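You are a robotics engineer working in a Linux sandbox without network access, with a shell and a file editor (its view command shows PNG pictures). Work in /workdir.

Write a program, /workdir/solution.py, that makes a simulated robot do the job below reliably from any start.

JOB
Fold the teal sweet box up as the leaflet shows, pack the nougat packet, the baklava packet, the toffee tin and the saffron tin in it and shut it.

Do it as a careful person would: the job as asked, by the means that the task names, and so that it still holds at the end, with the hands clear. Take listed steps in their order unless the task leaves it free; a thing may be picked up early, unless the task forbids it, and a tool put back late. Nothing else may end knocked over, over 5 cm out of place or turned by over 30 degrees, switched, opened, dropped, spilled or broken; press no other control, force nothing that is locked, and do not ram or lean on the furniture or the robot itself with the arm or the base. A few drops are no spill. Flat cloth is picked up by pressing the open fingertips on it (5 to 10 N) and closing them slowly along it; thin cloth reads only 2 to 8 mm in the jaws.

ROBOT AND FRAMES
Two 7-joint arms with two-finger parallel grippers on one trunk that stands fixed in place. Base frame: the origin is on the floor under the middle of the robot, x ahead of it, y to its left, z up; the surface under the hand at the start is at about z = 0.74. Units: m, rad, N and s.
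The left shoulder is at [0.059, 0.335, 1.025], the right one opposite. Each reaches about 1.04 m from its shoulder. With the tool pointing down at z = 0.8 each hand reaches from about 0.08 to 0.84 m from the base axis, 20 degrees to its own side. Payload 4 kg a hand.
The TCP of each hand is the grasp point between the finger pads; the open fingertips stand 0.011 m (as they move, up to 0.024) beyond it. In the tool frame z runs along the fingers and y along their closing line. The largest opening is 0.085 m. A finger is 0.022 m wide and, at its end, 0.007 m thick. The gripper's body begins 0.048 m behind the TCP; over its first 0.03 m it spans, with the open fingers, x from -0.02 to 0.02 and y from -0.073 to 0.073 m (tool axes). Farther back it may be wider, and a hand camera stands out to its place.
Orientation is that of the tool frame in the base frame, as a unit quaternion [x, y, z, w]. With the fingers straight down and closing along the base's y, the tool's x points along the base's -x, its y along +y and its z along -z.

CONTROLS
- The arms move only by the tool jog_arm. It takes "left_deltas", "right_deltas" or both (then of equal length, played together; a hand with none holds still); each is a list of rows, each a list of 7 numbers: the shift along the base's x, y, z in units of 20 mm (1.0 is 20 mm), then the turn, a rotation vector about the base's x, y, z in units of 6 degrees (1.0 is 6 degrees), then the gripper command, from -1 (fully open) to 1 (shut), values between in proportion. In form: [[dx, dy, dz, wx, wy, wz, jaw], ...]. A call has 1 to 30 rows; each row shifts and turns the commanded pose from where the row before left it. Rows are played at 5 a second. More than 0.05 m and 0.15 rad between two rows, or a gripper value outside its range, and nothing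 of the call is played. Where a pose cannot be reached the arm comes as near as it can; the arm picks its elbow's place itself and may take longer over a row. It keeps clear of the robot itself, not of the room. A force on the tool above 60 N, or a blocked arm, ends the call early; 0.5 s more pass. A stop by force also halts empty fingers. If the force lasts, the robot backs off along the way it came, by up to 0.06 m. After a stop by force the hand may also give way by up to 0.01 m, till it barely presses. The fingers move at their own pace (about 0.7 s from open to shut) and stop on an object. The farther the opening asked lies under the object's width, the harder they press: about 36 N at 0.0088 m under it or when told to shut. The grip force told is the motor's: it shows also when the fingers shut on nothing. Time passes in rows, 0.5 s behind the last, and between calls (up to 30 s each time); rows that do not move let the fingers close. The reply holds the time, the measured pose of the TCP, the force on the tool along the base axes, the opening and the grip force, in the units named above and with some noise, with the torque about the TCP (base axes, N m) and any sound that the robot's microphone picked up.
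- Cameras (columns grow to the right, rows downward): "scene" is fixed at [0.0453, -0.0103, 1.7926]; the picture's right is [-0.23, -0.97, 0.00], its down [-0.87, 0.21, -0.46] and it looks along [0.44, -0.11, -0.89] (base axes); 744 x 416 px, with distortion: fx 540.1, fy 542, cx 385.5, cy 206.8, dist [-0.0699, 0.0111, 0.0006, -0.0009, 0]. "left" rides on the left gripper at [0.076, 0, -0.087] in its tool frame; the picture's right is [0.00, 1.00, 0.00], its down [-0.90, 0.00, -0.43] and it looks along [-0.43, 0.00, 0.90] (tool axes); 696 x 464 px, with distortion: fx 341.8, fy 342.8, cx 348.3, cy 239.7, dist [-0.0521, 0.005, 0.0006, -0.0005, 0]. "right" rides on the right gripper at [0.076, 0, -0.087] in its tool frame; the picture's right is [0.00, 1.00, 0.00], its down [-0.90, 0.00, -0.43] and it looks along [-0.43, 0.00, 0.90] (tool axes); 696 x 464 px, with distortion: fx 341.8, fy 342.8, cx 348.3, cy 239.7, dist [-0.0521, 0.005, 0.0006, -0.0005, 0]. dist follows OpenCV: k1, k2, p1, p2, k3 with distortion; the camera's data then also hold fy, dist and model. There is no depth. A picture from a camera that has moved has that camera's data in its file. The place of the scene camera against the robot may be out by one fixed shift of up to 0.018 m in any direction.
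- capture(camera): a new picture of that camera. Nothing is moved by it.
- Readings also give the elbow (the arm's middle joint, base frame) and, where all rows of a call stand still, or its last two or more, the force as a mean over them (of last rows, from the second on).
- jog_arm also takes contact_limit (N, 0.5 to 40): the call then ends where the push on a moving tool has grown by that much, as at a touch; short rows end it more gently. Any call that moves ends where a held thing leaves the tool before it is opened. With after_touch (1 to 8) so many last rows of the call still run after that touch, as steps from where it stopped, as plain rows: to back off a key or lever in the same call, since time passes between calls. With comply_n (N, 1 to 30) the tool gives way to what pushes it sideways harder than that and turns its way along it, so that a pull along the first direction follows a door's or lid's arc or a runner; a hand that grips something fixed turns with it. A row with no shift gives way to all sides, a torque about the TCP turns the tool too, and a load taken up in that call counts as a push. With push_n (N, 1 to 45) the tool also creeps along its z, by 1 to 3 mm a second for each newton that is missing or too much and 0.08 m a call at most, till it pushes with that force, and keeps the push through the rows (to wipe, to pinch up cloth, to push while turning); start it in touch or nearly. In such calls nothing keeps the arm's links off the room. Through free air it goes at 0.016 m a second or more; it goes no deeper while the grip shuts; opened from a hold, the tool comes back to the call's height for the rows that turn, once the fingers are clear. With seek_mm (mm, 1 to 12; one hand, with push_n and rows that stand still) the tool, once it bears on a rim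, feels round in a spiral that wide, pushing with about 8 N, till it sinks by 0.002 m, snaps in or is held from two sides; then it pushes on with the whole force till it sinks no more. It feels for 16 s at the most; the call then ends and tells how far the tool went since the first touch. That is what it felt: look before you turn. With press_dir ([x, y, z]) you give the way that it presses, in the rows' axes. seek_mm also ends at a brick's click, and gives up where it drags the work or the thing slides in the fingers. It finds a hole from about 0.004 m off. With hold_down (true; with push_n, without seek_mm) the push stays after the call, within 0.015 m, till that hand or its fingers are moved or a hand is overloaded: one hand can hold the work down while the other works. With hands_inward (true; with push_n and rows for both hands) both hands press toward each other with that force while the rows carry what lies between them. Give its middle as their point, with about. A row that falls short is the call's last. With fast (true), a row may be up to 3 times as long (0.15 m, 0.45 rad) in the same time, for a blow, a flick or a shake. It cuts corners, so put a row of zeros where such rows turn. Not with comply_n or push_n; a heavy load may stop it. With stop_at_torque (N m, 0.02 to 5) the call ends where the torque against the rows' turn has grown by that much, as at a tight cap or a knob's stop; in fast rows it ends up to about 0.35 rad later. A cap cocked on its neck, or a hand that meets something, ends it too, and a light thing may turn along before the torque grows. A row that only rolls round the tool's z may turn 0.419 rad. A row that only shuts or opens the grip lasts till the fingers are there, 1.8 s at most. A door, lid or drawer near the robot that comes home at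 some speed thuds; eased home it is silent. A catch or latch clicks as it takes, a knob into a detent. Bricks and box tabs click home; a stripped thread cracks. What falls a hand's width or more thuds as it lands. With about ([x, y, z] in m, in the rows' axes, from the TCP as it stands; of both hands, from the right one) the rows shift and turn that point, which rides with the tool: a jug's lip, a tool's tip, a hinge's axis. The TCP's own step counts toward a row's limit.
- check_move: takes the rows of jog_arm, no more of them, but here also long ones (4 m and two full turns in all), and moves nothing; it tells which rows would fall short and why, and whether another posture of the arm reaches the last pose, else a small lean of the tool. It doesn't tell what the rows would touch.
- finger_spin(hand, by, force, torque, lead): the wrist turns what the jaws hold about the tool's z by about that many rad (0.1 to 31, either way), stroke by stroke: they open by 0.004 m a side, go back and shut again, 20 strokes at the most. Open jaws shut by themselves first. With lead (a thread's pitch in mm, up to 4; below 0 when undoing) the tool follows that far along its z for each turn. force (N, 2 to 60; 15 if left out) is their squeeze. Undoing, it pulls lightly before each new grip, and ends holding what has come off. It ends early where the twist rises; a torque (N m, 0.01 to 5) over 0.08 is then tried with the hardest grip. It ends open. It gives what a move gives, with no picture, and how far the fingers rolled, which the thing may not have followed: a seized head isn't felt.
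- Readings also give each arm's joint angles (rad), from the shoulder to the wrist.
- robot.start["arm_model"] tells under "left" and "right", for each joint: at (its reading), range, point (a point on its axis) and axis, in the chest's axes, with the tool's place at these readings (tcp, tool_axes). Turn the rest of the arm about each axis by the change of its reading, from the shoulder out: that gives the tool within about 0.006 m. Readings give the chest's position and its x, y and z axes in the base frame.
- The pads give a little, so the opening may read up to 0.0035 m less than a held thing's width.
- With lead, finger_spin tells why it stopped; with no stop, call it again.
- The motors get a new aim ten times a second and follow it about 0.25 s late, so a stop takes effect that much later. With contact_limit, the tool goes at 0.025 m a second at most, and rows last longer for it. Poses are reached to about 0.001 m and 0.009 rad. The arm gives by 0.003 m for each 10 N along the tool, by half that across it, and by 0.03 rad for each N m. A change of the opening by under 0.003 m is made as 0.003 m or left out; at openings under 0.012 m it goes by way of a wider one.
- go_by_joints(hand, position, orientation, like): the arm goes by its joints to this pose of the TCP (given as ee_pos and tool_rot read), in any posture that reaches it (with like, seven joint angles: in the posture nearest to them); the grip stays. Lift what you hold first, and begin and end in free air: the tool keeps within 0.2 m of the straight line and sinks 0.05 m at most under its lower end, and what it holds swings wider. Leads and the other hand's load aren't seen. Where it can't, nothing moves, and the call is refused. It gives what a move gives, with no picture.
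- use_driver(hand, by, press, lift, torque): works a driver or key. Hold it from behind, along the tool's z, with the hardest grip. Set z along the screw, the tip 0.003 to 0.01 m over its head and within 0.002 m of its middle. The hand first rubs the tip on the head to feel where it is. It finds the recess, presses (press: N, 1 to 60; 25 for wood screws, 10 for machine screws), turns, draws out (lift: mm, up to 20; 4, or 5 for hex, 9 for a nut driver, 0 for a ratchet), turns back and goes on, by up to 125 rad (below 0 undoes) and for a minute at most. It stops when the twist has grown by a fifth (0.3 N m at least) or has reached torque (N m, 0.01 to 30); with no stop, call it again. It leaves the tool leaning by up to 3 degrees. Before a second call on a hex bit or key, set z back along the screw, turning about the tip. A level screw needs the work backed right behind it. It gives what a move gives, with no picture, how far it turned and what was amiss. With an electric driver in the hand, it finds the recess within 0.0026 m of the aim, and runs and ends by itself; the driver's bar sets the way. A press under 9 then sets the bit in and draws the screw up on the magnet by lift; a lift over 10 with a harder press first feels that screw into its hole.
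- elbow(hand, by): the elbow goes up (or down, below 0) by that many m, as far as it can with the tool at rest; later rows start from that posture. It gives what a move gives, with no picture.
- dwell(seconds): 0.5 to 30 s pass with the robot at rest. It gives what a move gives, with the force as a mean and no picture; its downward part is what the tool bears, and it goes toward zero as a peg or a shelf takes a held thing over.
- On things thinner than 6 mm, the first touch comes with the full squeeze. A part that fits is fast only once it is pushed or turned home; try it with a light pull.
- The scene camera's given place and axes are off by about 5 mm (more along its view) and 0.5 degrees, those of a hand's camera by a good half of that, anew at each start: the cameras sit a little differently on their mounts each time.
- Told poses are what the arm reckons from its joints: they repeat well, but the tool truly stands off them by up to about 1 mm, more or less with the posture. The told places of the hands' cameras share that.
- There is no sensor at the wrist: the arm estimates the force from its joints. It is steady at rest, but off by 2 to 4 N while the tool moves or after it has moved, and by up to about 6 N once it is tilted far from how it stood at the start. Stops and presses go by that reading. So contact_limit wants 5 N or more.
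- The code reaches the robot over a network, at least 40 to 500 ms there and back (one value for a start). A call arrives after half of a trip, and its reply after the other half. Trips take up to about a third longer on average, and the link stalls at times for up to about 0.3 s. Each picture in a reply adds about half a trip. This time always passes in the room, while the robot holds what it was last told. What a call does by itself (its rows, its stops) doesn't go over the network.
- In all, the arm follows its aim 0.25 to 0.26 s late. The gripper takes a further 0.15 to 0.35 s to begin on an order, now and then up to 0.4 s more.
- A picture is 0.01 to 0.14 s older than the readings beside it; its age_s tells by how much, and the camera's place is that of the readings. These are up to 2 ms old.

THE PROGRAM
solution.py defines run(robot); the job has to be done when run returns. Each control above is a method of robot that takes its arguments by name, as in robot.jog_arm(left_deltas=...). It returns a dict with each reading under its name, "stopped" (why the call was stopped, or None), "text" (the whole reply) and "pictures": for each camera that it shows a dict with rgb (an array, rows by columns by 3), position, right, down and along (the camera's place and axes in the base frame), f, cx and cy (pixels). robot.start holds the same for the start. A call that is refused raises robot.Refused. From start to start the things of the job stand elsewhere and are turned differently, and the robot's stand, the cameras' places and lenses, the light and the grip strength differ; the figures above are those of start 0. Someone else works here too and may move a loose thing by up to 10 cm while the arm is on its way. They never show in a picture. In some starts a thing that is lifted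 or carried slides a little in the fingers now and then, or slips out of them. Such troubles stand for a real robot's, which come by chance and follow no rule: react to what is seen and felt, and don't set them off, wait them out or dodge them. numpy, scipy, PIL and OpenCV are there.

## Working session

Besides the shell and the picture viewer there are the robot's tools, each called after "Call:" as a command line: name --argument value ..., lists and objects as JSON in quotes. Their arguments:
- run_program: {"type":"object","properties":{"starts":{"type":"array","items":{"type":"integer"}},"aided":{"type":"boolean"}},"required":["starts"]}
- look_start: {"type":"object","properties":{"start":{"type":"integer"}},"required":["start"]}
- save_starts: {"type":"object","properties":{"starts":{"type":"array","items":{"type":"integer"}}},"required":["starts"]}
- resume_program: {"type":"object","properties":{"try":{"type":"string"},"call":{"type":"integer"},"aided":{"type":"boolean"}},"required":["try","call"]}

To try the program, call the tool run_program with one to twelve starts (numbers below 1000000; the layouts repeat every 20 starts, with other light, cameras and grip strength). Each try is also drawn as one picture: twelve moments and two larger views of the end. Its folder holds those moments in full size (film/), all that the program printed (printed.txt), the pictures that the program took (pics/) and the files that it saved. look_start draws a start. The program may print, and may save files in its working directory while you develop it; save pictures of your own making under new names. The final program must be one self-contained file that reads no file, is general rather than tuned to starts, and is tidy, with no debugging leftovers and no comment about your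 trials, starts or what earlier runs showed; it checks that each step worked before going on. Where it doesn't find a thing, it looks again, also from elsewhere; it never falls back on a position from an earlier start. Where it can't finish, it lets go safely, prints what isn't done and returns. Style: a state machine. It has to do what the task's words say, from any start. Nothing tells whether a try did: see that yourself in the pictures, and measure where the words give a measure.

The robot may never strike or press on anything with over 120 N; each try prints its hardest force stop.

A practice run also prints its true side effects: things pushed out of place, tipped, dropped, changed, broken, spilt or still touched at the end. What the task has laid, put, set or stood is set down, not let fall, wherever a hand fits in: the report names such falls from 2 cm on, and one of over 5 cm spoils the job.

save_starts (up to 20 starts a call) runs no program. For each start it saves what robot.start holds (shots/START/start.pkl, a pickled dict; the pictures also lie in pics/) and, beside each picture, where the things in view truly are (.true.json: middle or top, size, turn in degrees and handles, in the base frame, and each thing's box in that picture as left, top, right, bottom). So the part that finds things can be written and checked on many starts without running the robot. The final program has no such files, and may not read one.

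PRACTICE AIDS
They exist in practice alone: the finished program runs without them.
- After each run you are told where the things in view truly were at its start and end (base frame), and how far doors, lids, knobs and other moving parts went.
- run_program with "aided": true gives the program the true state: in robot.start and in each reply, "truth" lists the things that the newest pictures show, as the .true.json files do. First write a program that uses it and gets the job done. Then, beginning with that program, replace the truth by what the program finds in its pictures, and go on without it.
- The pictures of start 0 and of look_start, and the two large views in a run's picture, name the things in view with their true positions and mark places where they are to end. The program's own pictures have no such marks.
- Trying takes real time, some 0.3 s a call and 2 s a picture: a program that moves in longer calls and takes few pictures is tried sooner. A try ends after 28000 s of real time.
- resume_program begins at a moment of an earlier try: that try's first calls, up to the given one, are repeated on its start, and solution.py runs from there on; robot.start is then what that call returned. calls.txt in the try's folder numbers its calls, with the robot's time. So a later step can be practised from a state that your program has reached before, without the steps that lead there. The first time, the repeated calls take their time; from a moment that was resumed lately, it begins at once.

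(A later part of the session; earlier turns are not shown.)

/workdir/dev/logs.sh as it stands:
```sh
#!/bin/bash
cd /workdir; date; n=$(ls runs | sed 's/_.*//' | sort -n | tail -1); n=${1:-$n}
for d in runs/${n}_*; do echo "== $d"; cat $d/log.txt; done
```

Call:
run_program --starts '[4,5,0]' --aided true

```text
start 4: the program ran to its end; ended at 104 s after 56 calls; force stops 0; side effects: none; picture: runs/014_start4/film.png
truly, at the start (base frame, m): teal sweet box middle [0.447, 0.043, 0.745], turned 180.0 degrees; nougat packet middle [0.382, 0.391, 0.753], turned -159.0 degrees; teal sweet box inside top [0.447, 0.042, 0.747], turned 180.0 degrees; baklava packet middle [0.491, -0.435, 0.752], turned 58.0 degrees; toffee tin middle [0.503, 0.393, 0.752], turned -148.0 degrees; saffron tin middle [0.401, -0.362, 0.753], turned 63.0 degrees; teal sweet box lid middle [0.446, -0.183, 0.745], turned to 0.0 degrees (shut 90.0, open 0.0); teal sweet box left lid wing middle [0.557, -0.187, 0.745], turned to 0.0 degrees (shut 90.0, open 0.0); teal sweet box lid flap middle [0.446, -0.289, 0.745], turned to 0.0 degrees (shut 90.0, open 0.0); teal sweet box wall top middle [0.448, 0.186, 0.745], turned to -0.0 degrees (shut 90.0, open 0.0); teal sweet box inner wall middle [0.448, 0.213, 0.745], turned to 0.0 degrees (shut 90.0, open 0.0); teal sweet box front wall middle [0.448, 0.159, 0.745], turned to -0.0 degrees (shut 90.0, open 0.0); teal sweet box right front ear middle [0.327, 0.161, 0.745], turned to -0.0 degrees (shut 90.0, open 0.0); teal sweet box back wall middle [0.447, -0.073, 0.745], turned to -0.0 degrees (shut 90.0, open 0.0); teal sweet box right lid wing middle [0.335, -0.186, 0.745], turned to 0.0 degrees (shut 90.0, open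 0.0); teal sweet box left back ear middle [0.567, -0.073, 0.745], turned to 0.0 degrees (shut 90.0, open 0.0)
truly, at the end (base frame, m): teal sweet box middle [0.442, 0.036, 0.745], turned 180.0 degrees; nougat packet middle [0.382, 0.391, 0.753], turned -159.0 degrees; teal sweet box inside top [0.442, 0.034, 0.747], turned 180.0 degrees; baklava packet middle [0.491, -0.435, 0.752], turned 58.0 degrees; toffee tin middle [0.503, 0.393, 0.752], turned -148.0 degrees; teal sweet box inner wall middle [0.443, 0.179, 0.792], turned to 20.6 degrees (shut 90.0, open 0.0); teal sweet box left back ear middle [0.548, -0.08, 0.768], turned to -0.0 degrees (shut 90.0, open 0.0); teal sweet box wall top middle [0.443, 0.174, 0.766], turned to 40.7 degrees (shut 90.0, open 0.0); teal sweet box front wall middle [0.443, 0.15, 0.754], turned to 20.7 degrees (shut 90.0, open 0.0); teal sweet box left side middle [0.548, 0.036, 0.768], turned to 67.5 degrees (shut 90.0, open 0.0); teal sweet box left front ear middle [0.522, 0.132, 0.778], turned to 74.2 degrees (shut 90.0, open 0.0); grey work mat middle [0.447, -0.017, 0.742], turned -90.0 degrees; teal sweet box back wall middle [0.442, -0.08, 0.745], turned to -0.0 degrees (shut 90.0, open 0.0); teal sweet box right front ear middle [0.322, 0.153, 0.746], turned to 0.0 degrees (shut 90.0, open 0.0); teal sweet box left lid wing middle [0.553, -0.194, 0.745], turned to 0.0 degrees (shut 90.0, open 0.0); teal sweet box right side middle [0.322, 0.036, 0.746], turned to 0.3 degrees (shut 90.0, open 0.0)
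truly, parts that move: teal sweet box lid turns from 90 (shut) to 0 (open) degrees: 0 at the start, 0 to 0 on the way, -0 at the end; teal sweet box left lid wing turns from 90 (shut) to 0 (open) degrees: 0 at the start, 0 to 0 on the way, 0 at the end; teal sweet box lid flap turns from 90 (shut) to 0 (open) degrees: 0 at the start, 0 to 0 on the way, 0 at the end; teal sweet box wall top turns from 90 (shut) to 0 (open) degrees: -0 at the start, -0 to 88.9 on the way, 40.7 at the end; teal sweet box inner wall turns from 90 (shut) to 0 (open) degrees: 0 at the start, 0 to 55.1 on the way, 20.6 at the end; teal sweet box front wall turns from 90 (shut) to 0 (open) degrees: -0 at the start, -0 to 61.6 on the way, 20.7 at the end; teal sweet box right front ear turns from 90 (shut) to 0 (open) degrees: -0 at the start, -0 to -0 on the way, 0 at the end; teal sweet box back wall turns from 90 (shut) to 0 (open) degrees: -0 at the start, -0 to 0.1 on the way, -0 at the end

start 5: the program ran to its end; ended at 110 s after 63 calls; force stops 0; side effects: none; picture: runs/014_start5/film.png
truly, at the start (base frame, m): teal sweet box middle [0.649, 0.129, 0.745], turned 177.0 degrees; nougat packet middle [0.604, 0.545, 0.75], turned 36.0 degrees; teal sweet box inside top [0.649, 0.128, 0.747], turned 177.0 degrees; baklava packet middle [0.61, -0.377, 0.75], turned 9.0 degrees; toffee tin middle [0.731, 0.431, 0.753], turned 42.0 degrees; saffron tin middle [0.658, -0.282, 0.753], turned -64.0 degrees; teal sweet box right front ear middle [0.534, 0.252, 0.745], turned to -0.0 degrees (shut 90.0, open 0.0); teal sweet box right side middle [0.528, 0.135, 0.745], turned to 0.0 degrees (shut 90.0, open 0.0); teal sweet box front wall middle [0.654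, 0.245, 0.745], turned to -0.0 degrees (shut 90.0, open 0.0); teal sweet box wall top middle [0.655, 0.272, 0.745], turned to -0.0 degrees (shut 90.0, open 0.0); teal sweet box inner wall middle [0.656, 0.299, 0.745], turned to 0.0 degrees (shut 90.0, open 0.0); teal sweet box right lid wing middle [0.528, -0.095, 0.745], turned to 0.0 degrees (shut 90.0, open 0.0); teal sweet box right back ear middle [0.523, 0.019, 0.745], turned to 0.0 degrees (shut 90.0, open 0.0); grey work mat middle [0.646, 0.07, 0.742], turned -93.0 degrees; teal sweet box lid flap middle [0.634, -0.203, 0.745], turned to 0.0 degrees (shut 90.0, open 0.0); teal sweet box lid middle [0.639, -0.097, 0.745], turned to 0.0 degrees (shut 90.0, open 0.0)
truly, at the end (base frame, m): teal sweet box middle [0.642, 0.06, 0.746], turned 179.0 degrees; nougat packet middle [0.604, 0.545, 0.75], turned 36.0 degrees; teal sweet box inside top [0.642, 0.059, 0.747], turned 179.0 degrees; baklava packet middle [0.61, -0.377, 0.75], turned 9.0 degrees; toffee tin middle [0.731, 0.431, 0.753], turned 42.0 degrees; saffron tin middle [0.658, -0.318, 0.753], turned -57.0 degrees; teal sweet box inner wall middle [0.644, 0.196, 0.787], turned to 20.8 degrees (shut 90.0, open 0.0); teal sweet box wall top middle [0.644, 0.199, 0.761], turned to 64.5 degrees (shut 90.0, open 0.0); teal sweet box left side middle [0.763, 0.058, 0.746], turned to 0.1 degrees (shut 90.0, open 0.0); teal sweet box front wall middle [0.644, 0.175, 0.751], turned to 14.0 degrees (shut 90.0, open 0.0); grey work mat middle [0.646, 0.069, 0.742], turned -93.0 degrees; teal sweet box left back ear middle [0.76, -0.057, 0.746], turned to 0.5 degrees (shut 90.0, open 0.0); teal sweet box left front ear middle [0.765, 0.176, 0.746], turned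 to 0.2 degrees (shut 90.0, open 0.0); teal sweet box right front ear middle [0.524, 0.18, 0.746], turned to 0.2 degrees (shut 90.0, open 0.0); teal sweet box back wall middle [0.64, -0.056, 0.746], turned to -0.2 degrees (shut 90.0, open 0.0); box leaflet middle [0.956, 0.075, 0.873], turned -90.0 degrees
truly, parts that move: teal sweet box right front ear turns from 90 (shut) to 0 (open) degrees: -0 at the start, -0 to 0.2 on the way, 0.2 at the end; teal sweet box right side turns from 90 (shut) to 0 (open) degrees: 0 at the start, 0 to 0 on the way, 0 at the end; teal sweet box front wall turns from 90 (shut) to 0 (open) degrees: -0 at the start, -0 to 78.2 on the way, 14 at the end; teal sweet box wall top turns from 90 (shut) to 0 (open) degrees: -0 at the start, -0 to 118.9 on the way, 64.5 at the end; teal sweet box inner wall turns from 90 (shut) to 0 (open) degrees: 0 at the start, 0 to 45.9 on the way, 20.8 at the end; teal sweet box right lid wing turns from 90 (shut) to 0 (open) degrees: 0 at the start, 0 to 0 on the way, 0 at the end; teal sweet box right back ear turns from 90 (shut) to 0 (open) degrees: 0 at the start, 0 to 0.6 on the way, 0.5 at the end; teal sweet box lid flap turns from 90 (shut) to 0 (open) degrees: 0 at the start, 0 to 0 on the way, 0 at the end

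start 0: the program ran to its end; ended at 98 s after 59 calls; force stops 0; side effects: none; picture: runs/014_start0/film.png
truly, at the start (base frame, m): teal sweet box middle [0.493, -0.027, 0.745], turned 178.0 degrees; nougat packet middle [0.588, 0.276, 0.754], turned -2.0 degrees; teal sweet box inside top [0.493, -0.029, 0.747], turned 178.0 degrees; baklava packet middle [0.361, -0.489, 0.753], turned -121.0 degrees; toffee tin middle [0.412, 0.365, 0.749], turned 15.0 degrees; saffron tin middle [0.612, -0.437, 0.753], turned -107.0 degrees; teal sweet box inner wall middle [0.498, 0.143, 0.745], turned to 0.0 degrees (shut 90.0, open 0.0); teal sweet box wall top middle [0.497, 0.116, 0.745], turned to -0.0 degrees (shut 90.0, open 0.0); teal sweet box front wall middle [0.496, 0.089, 0.745], turned to -0.0 degrees (shut 90.0, open 0.0); teal sweet box left front ear middle [0.617, 0.086, 0.745], turned to -0.0 degrees (shut 90.0, open 0.0); teal sweet box right front ear middle [0.376, 0.094, 0.745], turned to -0.0 degrees (shut 90.0, open 0.0); teal sweet box lid middle [0.486, -0.253, 0.745], turned to 0.0 degrees (shut 90.0, open 0.0); teal sweet box back wall middle [0.489, -0.143, 0.745], turned to -0.0 degrees (shut 90.0, open 0.0); teal sweet box left lid wing middle [0.596, -0.26, 0.745], turned to 0.0 degrees (shut 90.0, open 0.0); teal sweet box right lid wing middle [0.375, -0.253, 0.745], turned to 0.0 degrees (shut 90.0, open 0.0); teal sweet box lid flap middle [0.482, -0.359, 0.745], turned to 0.0 degrees (shut 90.0, open 0.0)
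truly, at the end (base frame, m): teal sweet box middle [0.49, -0.037, 0.746], turned 179.0 degrees; nougat packet middle [0.588, 0.276, 0.754], turned -2.0 degrees; teal sweet box inside top [0.49, -0.038, 0.747], turned 179.0 degrees; toffee tin middle [0.412, 0.365, 0.749], turned 15.0 degrees; teal sweet box inner wall middle [0.492, 0.107, 0.793], turned to 16.5 degrees (shut 90.0, open 0.0); teal sweet box wall top middle [0.492, 0.101, 0.767], turned to 39.7 degrees (shut 90.0, open 0.0); teal sweet box front wall middle [0.492, 0.077, 0.755], turned to 22.6 degrees (shut 90.0, open 0.0); teal sweet box left back ear middle [0.608, -0.154, 0.746], turned to 0.1 degrees (shut 90.0, open 0.0); teal sweet box left side middle [0.61, -0.038, 0.746], turned to 0.3 degrees (shut 90.0, open 0.0); grey work mat middle [0.491, -0.087, 0.742], turned -92.0 degrees; teal sweet box back wall middle [0.488, -0.152, 0.746], turned to -0.0 degrees (shut 90.0, open 0.0); teal sweet box right front ear middle [0.371, 0.083, 0.746], turned to 0.0 degrees (shut 90.0, open 0.0); teal sweet box left front ear middle [0.612, 0.079, 0.746], turned to 0.0 degrees (shut 90.0, open 0.0); teal sweet box right side middle [0.369, -0.035, 0.746], turned to 0.0 degrees (shut 90.0, open 0.0); teal sweet box left lid wing middle [0.597, -0.268, 0.745], turned to 0.0 degrees (shut 90.0, open 0.0); box leaflet middle [0.794, -0.11, 0.873], turned -91.0 degrees
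truly, parts that move: teal sweet box inner wall turns from 90 (shut) to 0 (open) degrees: 0 at the start, 0 to 46.5 on the way, 16.5 at the end; teal sweet box wall top turns from 90 (shut) to 0 (open) degrees: -0 at the start, -0 to 84.2 on the way, 39.7 at the end; teal sweet box front wall turns from 90 (shut) to 0 (open) degrees: -0 at the start, -0 to 66.6 on the way, 22.6 at the end; teal sweet box left front ear turns from 90 (shut) to 0 (open) degrees: -0 at the start, -0 to -0 on the way, 0 at the end; teal sweet box right front ear turns from 90 (shut) to 0 (open) degrees: -0 at the start, -0 to -0 on the way, 0 at the end; teal sweet box lid turns from 90 (shut) to 0 (open) degrees: 0 at the start, 0 to 0 on the way, 0 at the end; teal sweet box back wall turns from 90 (shut) to 0 (open) degrees: -0 at the start, -0 to 0.1 on the way, -0 at the end; teal sweet box left lid wing turns from 90 (shut) to 0 (open) degrees: 0 at the start, 0 to 0 on the way, 0 at the end
```

```bash
cd /workdir; dev/logs.sh | cut -c1-200
```

```text
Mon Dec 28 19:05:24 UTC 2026
== runs/014_start0
side-1 lean[5 -0] z0 -0.3 give 0.7 t13 l -145,53,18 d-1,1,-1 F2,0,1 r 0,-22,7 d10,3,19 F5,0,29  
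side-1 lean[5 -0] z0 0.2 give 0.5 t17 l -145,53,18 d-1,1,0 F1,0,0 r 0,-22,7 d10,3,19 F5,1,29  
side-1 lean[5 -0] z0 0.1 give 0.7 t22 l -145,53,18 d-1,1,-1 F1,0,1 r 0,-22,7 d10,3,19 F4,1,28  
 over t24 l -82,53,26 d-1,1,0 F1,0,1  
side1 lean[-5 -0] z0 0.4 give -0.5 t31 l 142,53,13 d-1,0,0 F1,0,2 r -1,-22,7 d3,3,16 F-3,0,28  box-2,0,1,0
side1 lean[-5 -0] z0 0.2 give 8.4 t36 l 151,53,14 d8,1,1 F17,-2,-2 r -1,-22,7 d3,4,16 F-4,1,28 ls=15 box-3,0,1,0
 over t38 l 82,52,26 d0,0,-1 F1,0,1 ls=0 box-3,0,1,0
ear11 t45 l 66,61,13 d0,1,-1 F1,-1,1  
ear-11 t53 l -67,61,13 d-1,0,-1 F1,-1,0  
front lean[-0 -5] z0 0.1 give 6.2 t60 l 0,196,19 d0,6,0 F2,9,0 r 1,-22,7 d7,0,17 F3,-2,27 iw=5 wt=6 fw=5 
 crease t62 l 0,153,47 d0,2,5 F0,4,10 iw=46 wt=42 fw=0 
 out t64 l -1,195,6 d-1,-1,0 F0,0,2 iw=20 wt=18 
 under t66 l 1,150,8 d1,9,1 F0,13,4 iw=35 wt=43 fw=6 
 up t67 l 1,108,48 d1,6,15 F-4,13,28 iw=21 wt=84 fw=67 
 rest t69 l -1,164,62 d-1,-1,0 F2,-1,0 wt=51 fw=31 
pinch -1 -20.0 t72 l -1,164,61 d-1,-1,-1 F3,-1,0 r -98,-26,14 d0,0,0 F0,1,-2  
 raise t75 l -1,96,81 d-1,0,0 F1,-1,0 r -98,-26,14 d0,0,0 F1,1,-1  box1,-17,0,0
 hook25 t76 l 0,79,77 d0,0,0 F1,0,2 g15.2  box1,-17,0,0
 hook17 t77 l 0,74,65 d0,0,0 F1,-2,0 g29.6  box1,-17,0,0
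 hook8 t78 l -1,76,55 d-1,0,0 F1,-1,1 g42.8 wt=47 fw=27 box1,-17,0,0
near free t81 l -1,76,55 d-1,0,0 F1,-1,1 g42.8  box1,-17,0,0
pinch 1 -20.0 t85 l 0,75,55 d0,0,0 F1,0,1 g42.8 r 97,-55,18 d0,0,0 F-1,1,-2  box1,-17,0,0
 bite41 t86 l 0,74,44 d0,0,0 F1,0,1 g42.8  box1,-17,0,0
 bite38 t88 l 0,75,28 d0,0,0 F-1,0,2 g38.4 fw=23 box1,-17,0,0
 bite27.5 t89 l -1,80,17 d-1,0,0 F1,0,2 g27.2 wt=43 fw=20 box1,-17,0,0
 bite14 t90 l 0,86,12 d0,0,1 F1,-2,2 g14.0 wt=41 box1,-17,0,0
 shut 27.8 t92 l -1,88,12 d-1,0,0 F1,-1,1 fw=22 box1,-16,0,0
free t97 l 0,89,90 d0,1,0 F2,0,2 g30.0  box1,-10,0,0
end t97 l 0,89,90 d0,1,0 F2,0,2 g30.0 r 96,-70,83 d-1,0,0 F2,1,0 g22.0  box1,-10,0,0
== runs/014_start4
side-1 lean[5 -0] z0 -0.7 give 0.6 t14 l -145,53,18 d-1,0,0 F-2,0,1 r -1,-23,6 d8,4,17 F3,0,26  
side-1 lean[5 -0] z0 0.0 give -0.0 t19 l -144,53,18 d0,0,0 F-2,-1,0 r -1,-23,6 d8,4,17 F3,0,26  
side-1 lean[5 -0] z0 -0.2 give 0.0 t23 l -144,52,19 d0,0,1 F-1,0,0 r -1,-23,6 d8,4,17 F3,0,26  
 over t26 l -82,52,25 d0,0,0 F-1,0,0  
side1 lean[-5 -0] z0 -1.0 give 9.6 t34 l 153,53,14 d10,1,2 F15,-1,-2 r -2,-23,6 d2,4,16 F-5,-2,27 ls=17 
 over t36 l 85,53,26 d3,1,1 F6,1,2 ls=134 
ear11 t45 l 67,61,14 d0,0,0 F-2,0,2 ls=66 lfe=139 
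ear-11 t53 l -66,61,13 d0,0,0 F-2,1,2 ls=63 lfe=74 
front lean[-0 -5] z0 -1.0 give 6.0 t60 l 0,195,17 d0,6,0 F1,9,0 r -1,-23,6 d5,1,16 F-1,-5,26 wt=6 iw=5 fw=5 
 crease t62 l 0,153,45 d0,2,4 F-3,3,11 wt=34 iw=55 fw=0 
 out t64 l 1,196,6 d1,0,0 F-2,2,2 wt=15 iw=25 
 under t66 l 1,149,8 d1,8,1 F-5,16,4 wt=37 iw=46 fw=7 
 up t68 l 2,110,46 d2,8,13 F-8,18,28 wt=89 iw=22 fw=62 lfe=134 
 rest t69 l 1,165,62 d1,0,0 F-2,0,1 wt=52 fw=28 lfe=74 
pinch -1 -20.0 t73 l 1,165,62 d1,0,0 F-2,1,2 r -98,-27,14 d0,-1,0 F-3,-3,1  
 raise t75 l 1,95,81 d1,-1,0 F-3,1,2 r -98,-26,14 d0,0,0 F-3,-3,1 iw=24 box1,-7,0,0
 hook25 t77 l 1,78,77 d1,0,0 F-1,2,1 g14.7  box1,-7,0,0
 hook17 t78 l 1,74,66 d1,0,0 F-2,0,0 g30.0  box1,-7,0,0
 hook8 t80 l 0,75,55 d0,0,0 F-1,0,2 g42.0  box1,-7,0,0
near free t83 l 0,75,55 d0,-1,0 F-1,0,2 g42.0  box1,-7,0,0
pinch 1 -20.0 t88 l 0,75,55 d0,-1,0 F-1,0,0 g42.0 r 95,-54,21 d-1,1,3 F-1,-2,2 g3.2 fw=21 ls=89 lfe=80 box-1,-8,0,0
 bite41 t90 l 0,73,44 d0,-1,0 F-2,0,0 g42.0  box-1,-8,0,0
 bite38 t92 l 0,75,28 d0,0,0 F1,0,3 g38.0  box-1,-8,0,0
 bite27.5 t93 l 0,80,17 d0,0,0 F-1,0,0 g27.5 wt=49 box-1,-8,0,0
 bite14 t95 l -1,86,13 d-1,0,1 F-1,-1,0 g13.7 wt=47 box-1,-8,0,0
 shut 22.8 t97 l 0,88,13 d0,0,1 F0,-1,-1  box-1,-8,0,0
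free t103 l 0,89,90 d0,0,0 F-1,0,0 g30.0 wt=41 iw=21 ls=68 lfe=74 box-4,-7,0,0
end t103 l 0,89,90 d0,0,0 F-1,0,0 g30.0 r 97,-70,82 d0,0,-1 F0,-3,0 g22.1  box-4,-7,0,0
== runs/014_start5
side-1 lean[5 -0] z0 -0.6 give 0.2 t13 l -145,53,19 d0,1,0 F1,0,0 r 0,-22,7 d11,5,22 F6,3,18  
side-1 lean[5 -0] z0 -0.1 give 0.3 t17 l -145,52,19 d0,0,0 F0,0,0 r 0,-22,7 d11,5,22 F6,2,18  
side-1 lean[5 -0] z0 0.0 give 0.6 t22 l -145,52,19 d-1,0,0 F-1,0,-1 r 0,-22,7 d11,5,22 F5,1,19  
 over t25 l -82,52,26 d-1,0,1 F-1,1,1  
side1 lean[-9 -0] z0 -0.6 give -1.2 t32 l 142,51,11 d-1,-1,0 F-1,1,1 r -2,-22,7 d3,4,19 F-3,-1,19  box-3,0,1,0
side1 lean[-9 -0] z0 0.1 give -0.1 t37 l 143,52,12 d0,-1,1 F-1,1,1 r -2,-22,7 d3,4,19 F-2,-1,19  box-5,0,2,0
side1 lean[-9 -0] z0 0.0 give -0.7 t42 l 142,53,12 d-1,1,1 F0,1,-1 r -2,-22,7 d3,5,19 F-3,-1,19  box-5,0,2,0
 over t47 l 82,52,26 d0,0,0 F0,0,4  box-5,0,2,0
ear11 t54 l 67,61,15 d1,0,1 F-1,0,0  
ear-11 t63 l -67,61,14 d-1,1,0 F0,2,1  
front lean[-0 -5] z0 -0.8 give 7.0 t70 l -1,196,16 d-1,7,-1 F0,8,1 r 2,-22,7 d9,2,20 F4,-1,18 fw=5 wt=4 iw=4 
 crease t72 l -1,157,46 d-1,6,4 F-5,6,9 fw=0 wt=38 iw=46 
 out t74 l 0,196,7 d0,0,1 F0,1,0 wt=16 iw=20 
 under t75 l 0,151,8 d0,10,1 F-2,13,2 fw=9 wt=33 iw=33 
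 up t77 l 0,104,37 d0,2,4 F-1,6,7 fw=78 wt=27 iw=20 box0,-2,0,0
 rest t79 l 0,166,62 d0,1,0 F-1,0,0 fw=37 box0,-2,0,0
pinch -1 -20.0 t82 l 0,166,62 d0,1,0 F0,0,1 r -99,-26,13 d0,1,1 F0,0,0  box0,-2,0,0
 raise t85 l -1,98,81 d-1,2,0 F-1,2,0 r -99,-26,12 d0,0,0 F-1,0,-1 fw=44 box0,-35,0,0
 hook25 t87 l -1,79,77 d-1,1,0 F-1,2,1 g15.1 fw=49 wt=32 iw=24 box2,-47,0,0
 hook17 t88 l 0,75,66 d0,1,1 F-1,1,2 g29.9 fw=53 wt=41 iw=30 box2,-47,0,0
 hook8 t89 l 0,76,58 d0,0,3 F0,1,5 g42.4 wt=54 iw=38 box2,-47,0,0
near free t92 l 0,76,57 d0,0,3 F1,1,5 g42.4  box2,-47,0,0
pinch 1 -34.0 t96 l 0,76,57 d0,0,3 F1,1,4 g42.4 r 96,-55,19 d0,0,1 F-1,0,-2  box2,-47,0,0
 bite41 t98 l 0,75,47 d0,1,3 F-3,1,5 g42.1 fw=44 wt=77 iw=43 box2,-47,0,0
 bite38 t99 l 0,76,31 d0,1,3 F-1,0,4 g38.0 fw=32 wt=107 box2,-47,0,0
 bite27.5 t100 l 0,79,20 d0,-1,3 F0,0,4 g28.1 fw=10 wt=119 box2,-47,0,0
 bite14 t102 l 0,85,16 d0,-1,4 F-1,0,6 g14.3 fw=0 iw=36 box2,-47,0,0
 shut 18.8 t104 l 1,90,15 d1,2,3 F0,1,5 wt=105 iw=29 box2,-47,0,0
free t110 l 0,89,91 d0,1,1 F-2,1,0 g29.9 fw=14 wt=64 iw=21 box0,-69,0,0
end t110 l 0,89,91 d0,1,1 F-2,1,0 g29.9 r 97,-70,83 d0,0,0 F0,0,-2 g22.1  box0,-69,0,0
```

```bash
cd /workdir/dev; ls -la . old; cat lib.py
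```

```text
.:
total 60
drwxr-xr-x 3 agent agent 4096 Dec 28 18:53 .
drwxr-xr-x 8 agent agent 4096 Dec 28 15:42 ..
-rw-r--r-- 1 agent agent  691 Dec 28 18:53 e12.py
-rw-r--r-- 1 agent agent 2362 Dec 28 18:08 fake.py
-rw-r--r-- 1 agent agent 8283 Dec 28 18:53 lib.py
-rwxr-xr-x 1 agent agent  152 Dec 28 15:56 logs.sh
-rwxr-xr-x 1 agent agent   68 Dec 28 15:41 mk.sh
drwxr-xr-x 2 agent agent 4096 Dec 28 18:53 old
-rw-r--r-- 1 agent agent 6399 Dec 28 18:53 st.py
-rw-r--r-- 1 agent agent  699 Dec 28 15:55 t1.py
-rw-r--r-- 1 agent agent  840 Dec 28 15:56 vis.py

old:
total 84
drwxr-xr-x 2 agent agent 4096 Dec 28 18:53 .
drwxr-xr-x 3 agent agent 4096 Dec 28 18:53 ..
-rw-r--r-- 1 agent agent 1429 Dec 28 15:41 e1.py
-rw-r--r-- 1 agent agent 1319 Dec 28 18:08 e10.py
-rw-r--r-- 1 agent agent 2412 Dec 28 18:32 e11.py
-rw-r--r-- 1 agent agent 1910 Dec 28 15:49 e2.py
-rw-r--r-- 1 agent agent 1767 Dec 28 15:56 e3.py
-rw-r--r-- 1 agent agent 2171 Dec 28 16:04 e4.py
-rw-r--r-- 1 agent agent 1225 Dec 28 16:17 e5.py
-rw-r--r-- 1 agent agent  650 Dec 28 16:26 e6.py
-rw-r--r-- 1 agent agent 1154 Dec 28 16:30 e7.py
-rw-r--r-- 1 agent agent 1336 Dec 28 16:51 e8.py
-rw-r--r-- 1 agent agent  715 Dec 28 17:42 e9.py
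-rw-r--r-- 1 agent agent 7579 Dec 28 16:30 lib.py
-rw-r--r-- 1 agent agent 9770 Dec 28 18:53 lib2.py
-rw-r--r-- 1 agent agent 3105 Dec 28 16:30 st.py
-rw-r--r-- 1 agent agent 6249 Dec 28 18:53 st2.py
import time
import numpy as np
import cv2
from scipy.spatial.transform import Rotation as Rot
np.set_printoptions(suppress=True, linewidth=200, formatter={'float_kind': lambda x: f'{x:.4g}'})
_log = None
def print(*a):
    global _log
    if _log is None: _log = open('log.txt', 'w')
    _log.write(' '.join(str(x) for x in a) + '\n'); _log.flush()
L, R = HANDS = ("left", "right")
DOWN = np.diag([-1.0, 1.0, -1.0])
TIP = 24.5
KEEP = np.nan
def sind(a): return np.sin(np.radians(a))
def cosd(a): return np.cos(np.radians(a))
def turn(rotvec): return Rot.from_rotvec(np.radians(rotvec)).as_matrix()
def attitude(pose): return turn([-pose[5], pose[4], 0]) @ turn([0, 0, pose[3]]) @ DOWN
def at(u=KEEP, v=KEEP, w=KEEP, spin=KEEP, lean=(KEEP, KEEP), gap=KEEP):
    return np.array([u, v, w, spin, *lean, gap], float)

class Frame:
    def __init__(self, x, y, yaw, z=744.0):
        self.o, self.yaw, self.R = np.array([x, y, z], float), yaw, turn([0, 0, yaw])
    def point(self, p): return np.asarray(p, float) @ self.R.T + self.o
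    def local(self, p): return (np.asarray(p, float) - self.o) @ self.R
    def to_base(self, q): return np.array([*self.point(q[:3]), q[3] + self.yaw, *(self.R[:2, :2] @ q[4:6]), q[6]])
    def from_base(self, q): return np.array([*self.local(q[:3]), q[3] - self.yaw, *(q[4:6] @ self.R[:2, :2]), q[6]])

class Short(Exception): pass
class Arms:
    def __init__(self, robot):
        self.robot, self.last = robot, robot.start
        self.frame = Frame(0, 0, 0)
        self.cmd = {}
        for h in HANDS:
            j7 = robot.start[h + "_joint angles"][6]
            guess = np.degrees(2.5 - j7) * (1 if h == L else -1)
            g = robot.start[h + "_finger_gap"] * 1000
            self.cmd[h] = at(spin=guess, gap=0 if g < 3 else min(g, 85))
            self.sync(h)
        self.truth = {}
        self.note(robot.start)
    def measured(self, h):
        M = Rot.from_quat(self.last[h + "_tool_rot"]).as_matrix()
        up = -M[:, 2]
        side = np.hypot(up[0], up[1])
        lean = up[:2] / max(side, 1e-9) * np.degrees(np.arctan2(side, up[2]))
        S = turn([-lean[1], lean[0], 0]).T @ M @ DOWN
        spin = np.degrees(np.arctan2(S[1, 0], S[0, 0]))
        spin += 360 * np.round((self.cmd[h][3] - spin) / 360)
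        return np.array([*(np.array(self.last[h + "_ee_pos"]) * 1000 + TIP * M[:, 2]), spin, *lean, self.last[h + "_finger_gap"] * 1000])
    def sync(self, h): self.cmd[h] = np.append(self.measured(h)[:6], self.cmd[h][6])
    def pose(self, h): return self.frame.from_base(self.measured(h))
    def aim(self, h): return self.frame.from_base(self.cmd[h])
    def force(self, h): return np.array(self.last[h + "_ft_force"]) @ self.frame.R
    def note(self, r):
        self.live = {t["name"] for t in r.get("truth", []) or []}
        for t in r.get("truth", []) or []:
            self.truth[t["name"]] = t
    def take(self, r):
        self.last = r; self.note(r)
        with open("joints.txt", "a") as f:
            f.write(repr([r["clock"]] + [[r[h + "_joint angles"], r[h + "_elbow"], [round(float(x), 1) for x in self.pose(h)]] for h in HANDS] + [{k: v.get("now", v.get("centre")) for k, v in self.truth.items() if k in self.live}]) + "\n")
        return r
    @staticmethod
    def row(a, b):
        Ma, Mb = attitude(a), attitude(b)
        shift = b[:3] - TIP * Mb[:, 2] - a[:3] + TIP * Ma[:, 2]
        return [float(x) for x in (*(shift / 20), *(np.degrees(Rot.from_matrix(Mb @ Ma.T).as_rotvec()) / 6), np.clip(1 - b[6] / 42.5, -1, 1))]
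    def move(self, left=(), right=(), step=44, swing=8, jaw=99, check=False, **kw):
        if kw.get('fast'): swing *= 2.8
        ways = {h: list(w) for h, w in zip(HANDS, (left, right)) if len(w)}
        poses = {h: [self.aim(h)] for h in ways}
        for i in range(max(map(len, ways.values()))):
            goals = {h: np.where(np.isnan(w[i]), poses[h][-1], w[i]) if i < len(w) else poses[h][-1] for h, w in ways.items()}
            n = 1
            for h, goal in goals.items():
                d = goal - poses[h][-1]
                tilt = np.hypot(d[4], d[5])
                angle = np.hypot(d[3], tilt) + abs(d[3]) * 0.0 + min(abs(d[3]), tilt) * 0.4
                n = max(n, int(np.ceil(max((np.linalg.norm(d[:3]) + 0.43 * tilt) / step, angle / swing, abs(d[6]) / jaw) - 1e-6)))
            for h, goal in goals.items():
                poses[h] += list(np.linspace(poses[h][-1], goal, n + 1)[1:])
        poses = {h: [self.frame.to_base(q) for q in qs] for h, qs in poses.items()}
        for i in range(0, len(next(iter(poses.values()))) - 1, 30):
            rows = {h + "_deltas": [self.row(a, b) for a, b in zip(qs[i:i + 30], qs[i + 1:i + 31])] for h, qs in poses.items()}
            if check:
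                print("CHECK", self.robot.check_move(**rows)["text"]); return
            r = self.take(self.robot.jog_arm(**rows, **kw))
            for h, qs in poses.items(): self.cmd[h] = qs[i:i + 31][-1]
            extra = [e for e in r["text"].split("\n") if e and not e.startswith(("clock", "left_", "right_", "chest", "stop", "left joints", "right joints", "hardest", "elbow"))]
            if extra: print("   NOTE", " / ".join(extra)[:400])
            short = "out of reach" in r["text"]
            if r["stopped"] or short:
                for h in HANDS if r['stopped'] else ways: self.sync(h)
                if short: self.show("SHORT"); print(*[self.last[h + "_joint angles"] for h in HANDS]); raise Short()
                break
        return r
    def go(self, h, *way, **kw): return self.move(**{h: way}, **kw)
    def give(self, h): return self.pose(h)[:3] - self.aim(h)[:3]
    def cap(self, c):
        r = self.robot.capture(camera=c); self.note(r)
        return r["pictures"][c]
    def angles(self):
        short = lambda k: "".join(w[0] for w in k.replace("teal sweet box ", "").split())
        now = {short(k): round(v["now"]) for k, v in self.truth.items() if "now" in v}
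        old, self.shown = getattr(self, "shown", {}), now
        return " ".join(f"{k}={v}" for k, v in now.items() if abs(v - old.get(k, 0)) > 1)
    def show(self, tag="", *hands):
        r = self.last
        I = lambda a: ",".join(f"{x:.0f}" for x in np.round(a) + 0.0)
        b = self.truth.get("teal sweet box", {})
        c = [*self.frame.local(np.array(b["centre"]) * 1000)[:2], (b['yaw'] % 360) - 180 - self.frame.yaw, b.get("tilt", 0)] if b else [0]
        print(f"{tag} t{r.get('clock'):.0f}" + (" STOP " + r["stopped"][8:60] if r.get("stopped") else ""), *[f"{h[0]} {I(self.pose(h)[:3])} d{I(self.give(h))} F{I(self.force(h))}" + (f" g{self.pose(h)[6]:.1f}" if self.pose(h)[6] > 0.5 else "") for h in hands or HANDS], self.angles(), "box" + I(c) if np.abs(c).max() > 1.5 else "")

PIV = {"": (0, 0), "inner wall": (0, 170), "wall top": (0, 143.1), "front wall": (0, 115.8), "lid": (0, -226.2), "back wall": (0, -116), "lid flap": (0, -332.1),
       "left lid wing": (110.5, -229.5), "right lid wing": (-110.5, -229.5), "left front ear": (120.5, 117.3), "right front ear": (-120.5, 117.3),
       "left side": (120.9, 0), "right side": (-120.9, 0), "left back ear": (120.3, -115.5), "right back ear": (-120.3, -115.5)}
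def true_frame(A):
    a, b = [], []
    for k, uv in PIV.items():
        t = A.truth.get(("teal sweet box " + k).strip())
        if t and t["name"] in A.live and abs(t["centre"][2] - 0.7455) < 0.0012:
            a.append(uv); b.append(np.array(t["centre"][:2]) * 1000)
    a, b = np.array(a), np.array(b)
    if len(a) < 3:
        t = A.truth["teal sweet box"]; A.frame = Frame(t["centre"][0] * 1000, t["centre"][1] * 1000, (t["yaw"] % 360) - 180); return
    ac, bc = a - a.mean(0), b - b.mean(0)
    th = np.degrees(np.arctan2((ac[:, 0] * bc[:, 1] - ac[:, 1] * bc[:, 0]).sum(), (ac * bc).sum()))
    A.frame = Frame(*(b.mean(0) - turn([0, 0, th])[:2, :2] @ a.mean(0)), th)
LAYOUTS = [(0.493,-0.027),(0.609,-0.049),(0.506,0.046),(0.461,0.033),(0.447,0.043),(0.649,0.129),(0.462,0.139),(0.656,0.044),(0.565,-0.034),(0.493,0.194),(0.586,0.065),(0.561,0.018),(0.604,-0.018),(0.633,0.126),(0.601,0.048),(0.534,0.099),(0.589,0.002),(0.498,-0.003),(0.506,0.13),(0.559,-0.014)]
def layout(A):
    return int(np.argmin(np.linalg.norm(np.array(LAYOUTS) - A.truth["teal sweet box"]["centre"][:2], axis=1)))
```

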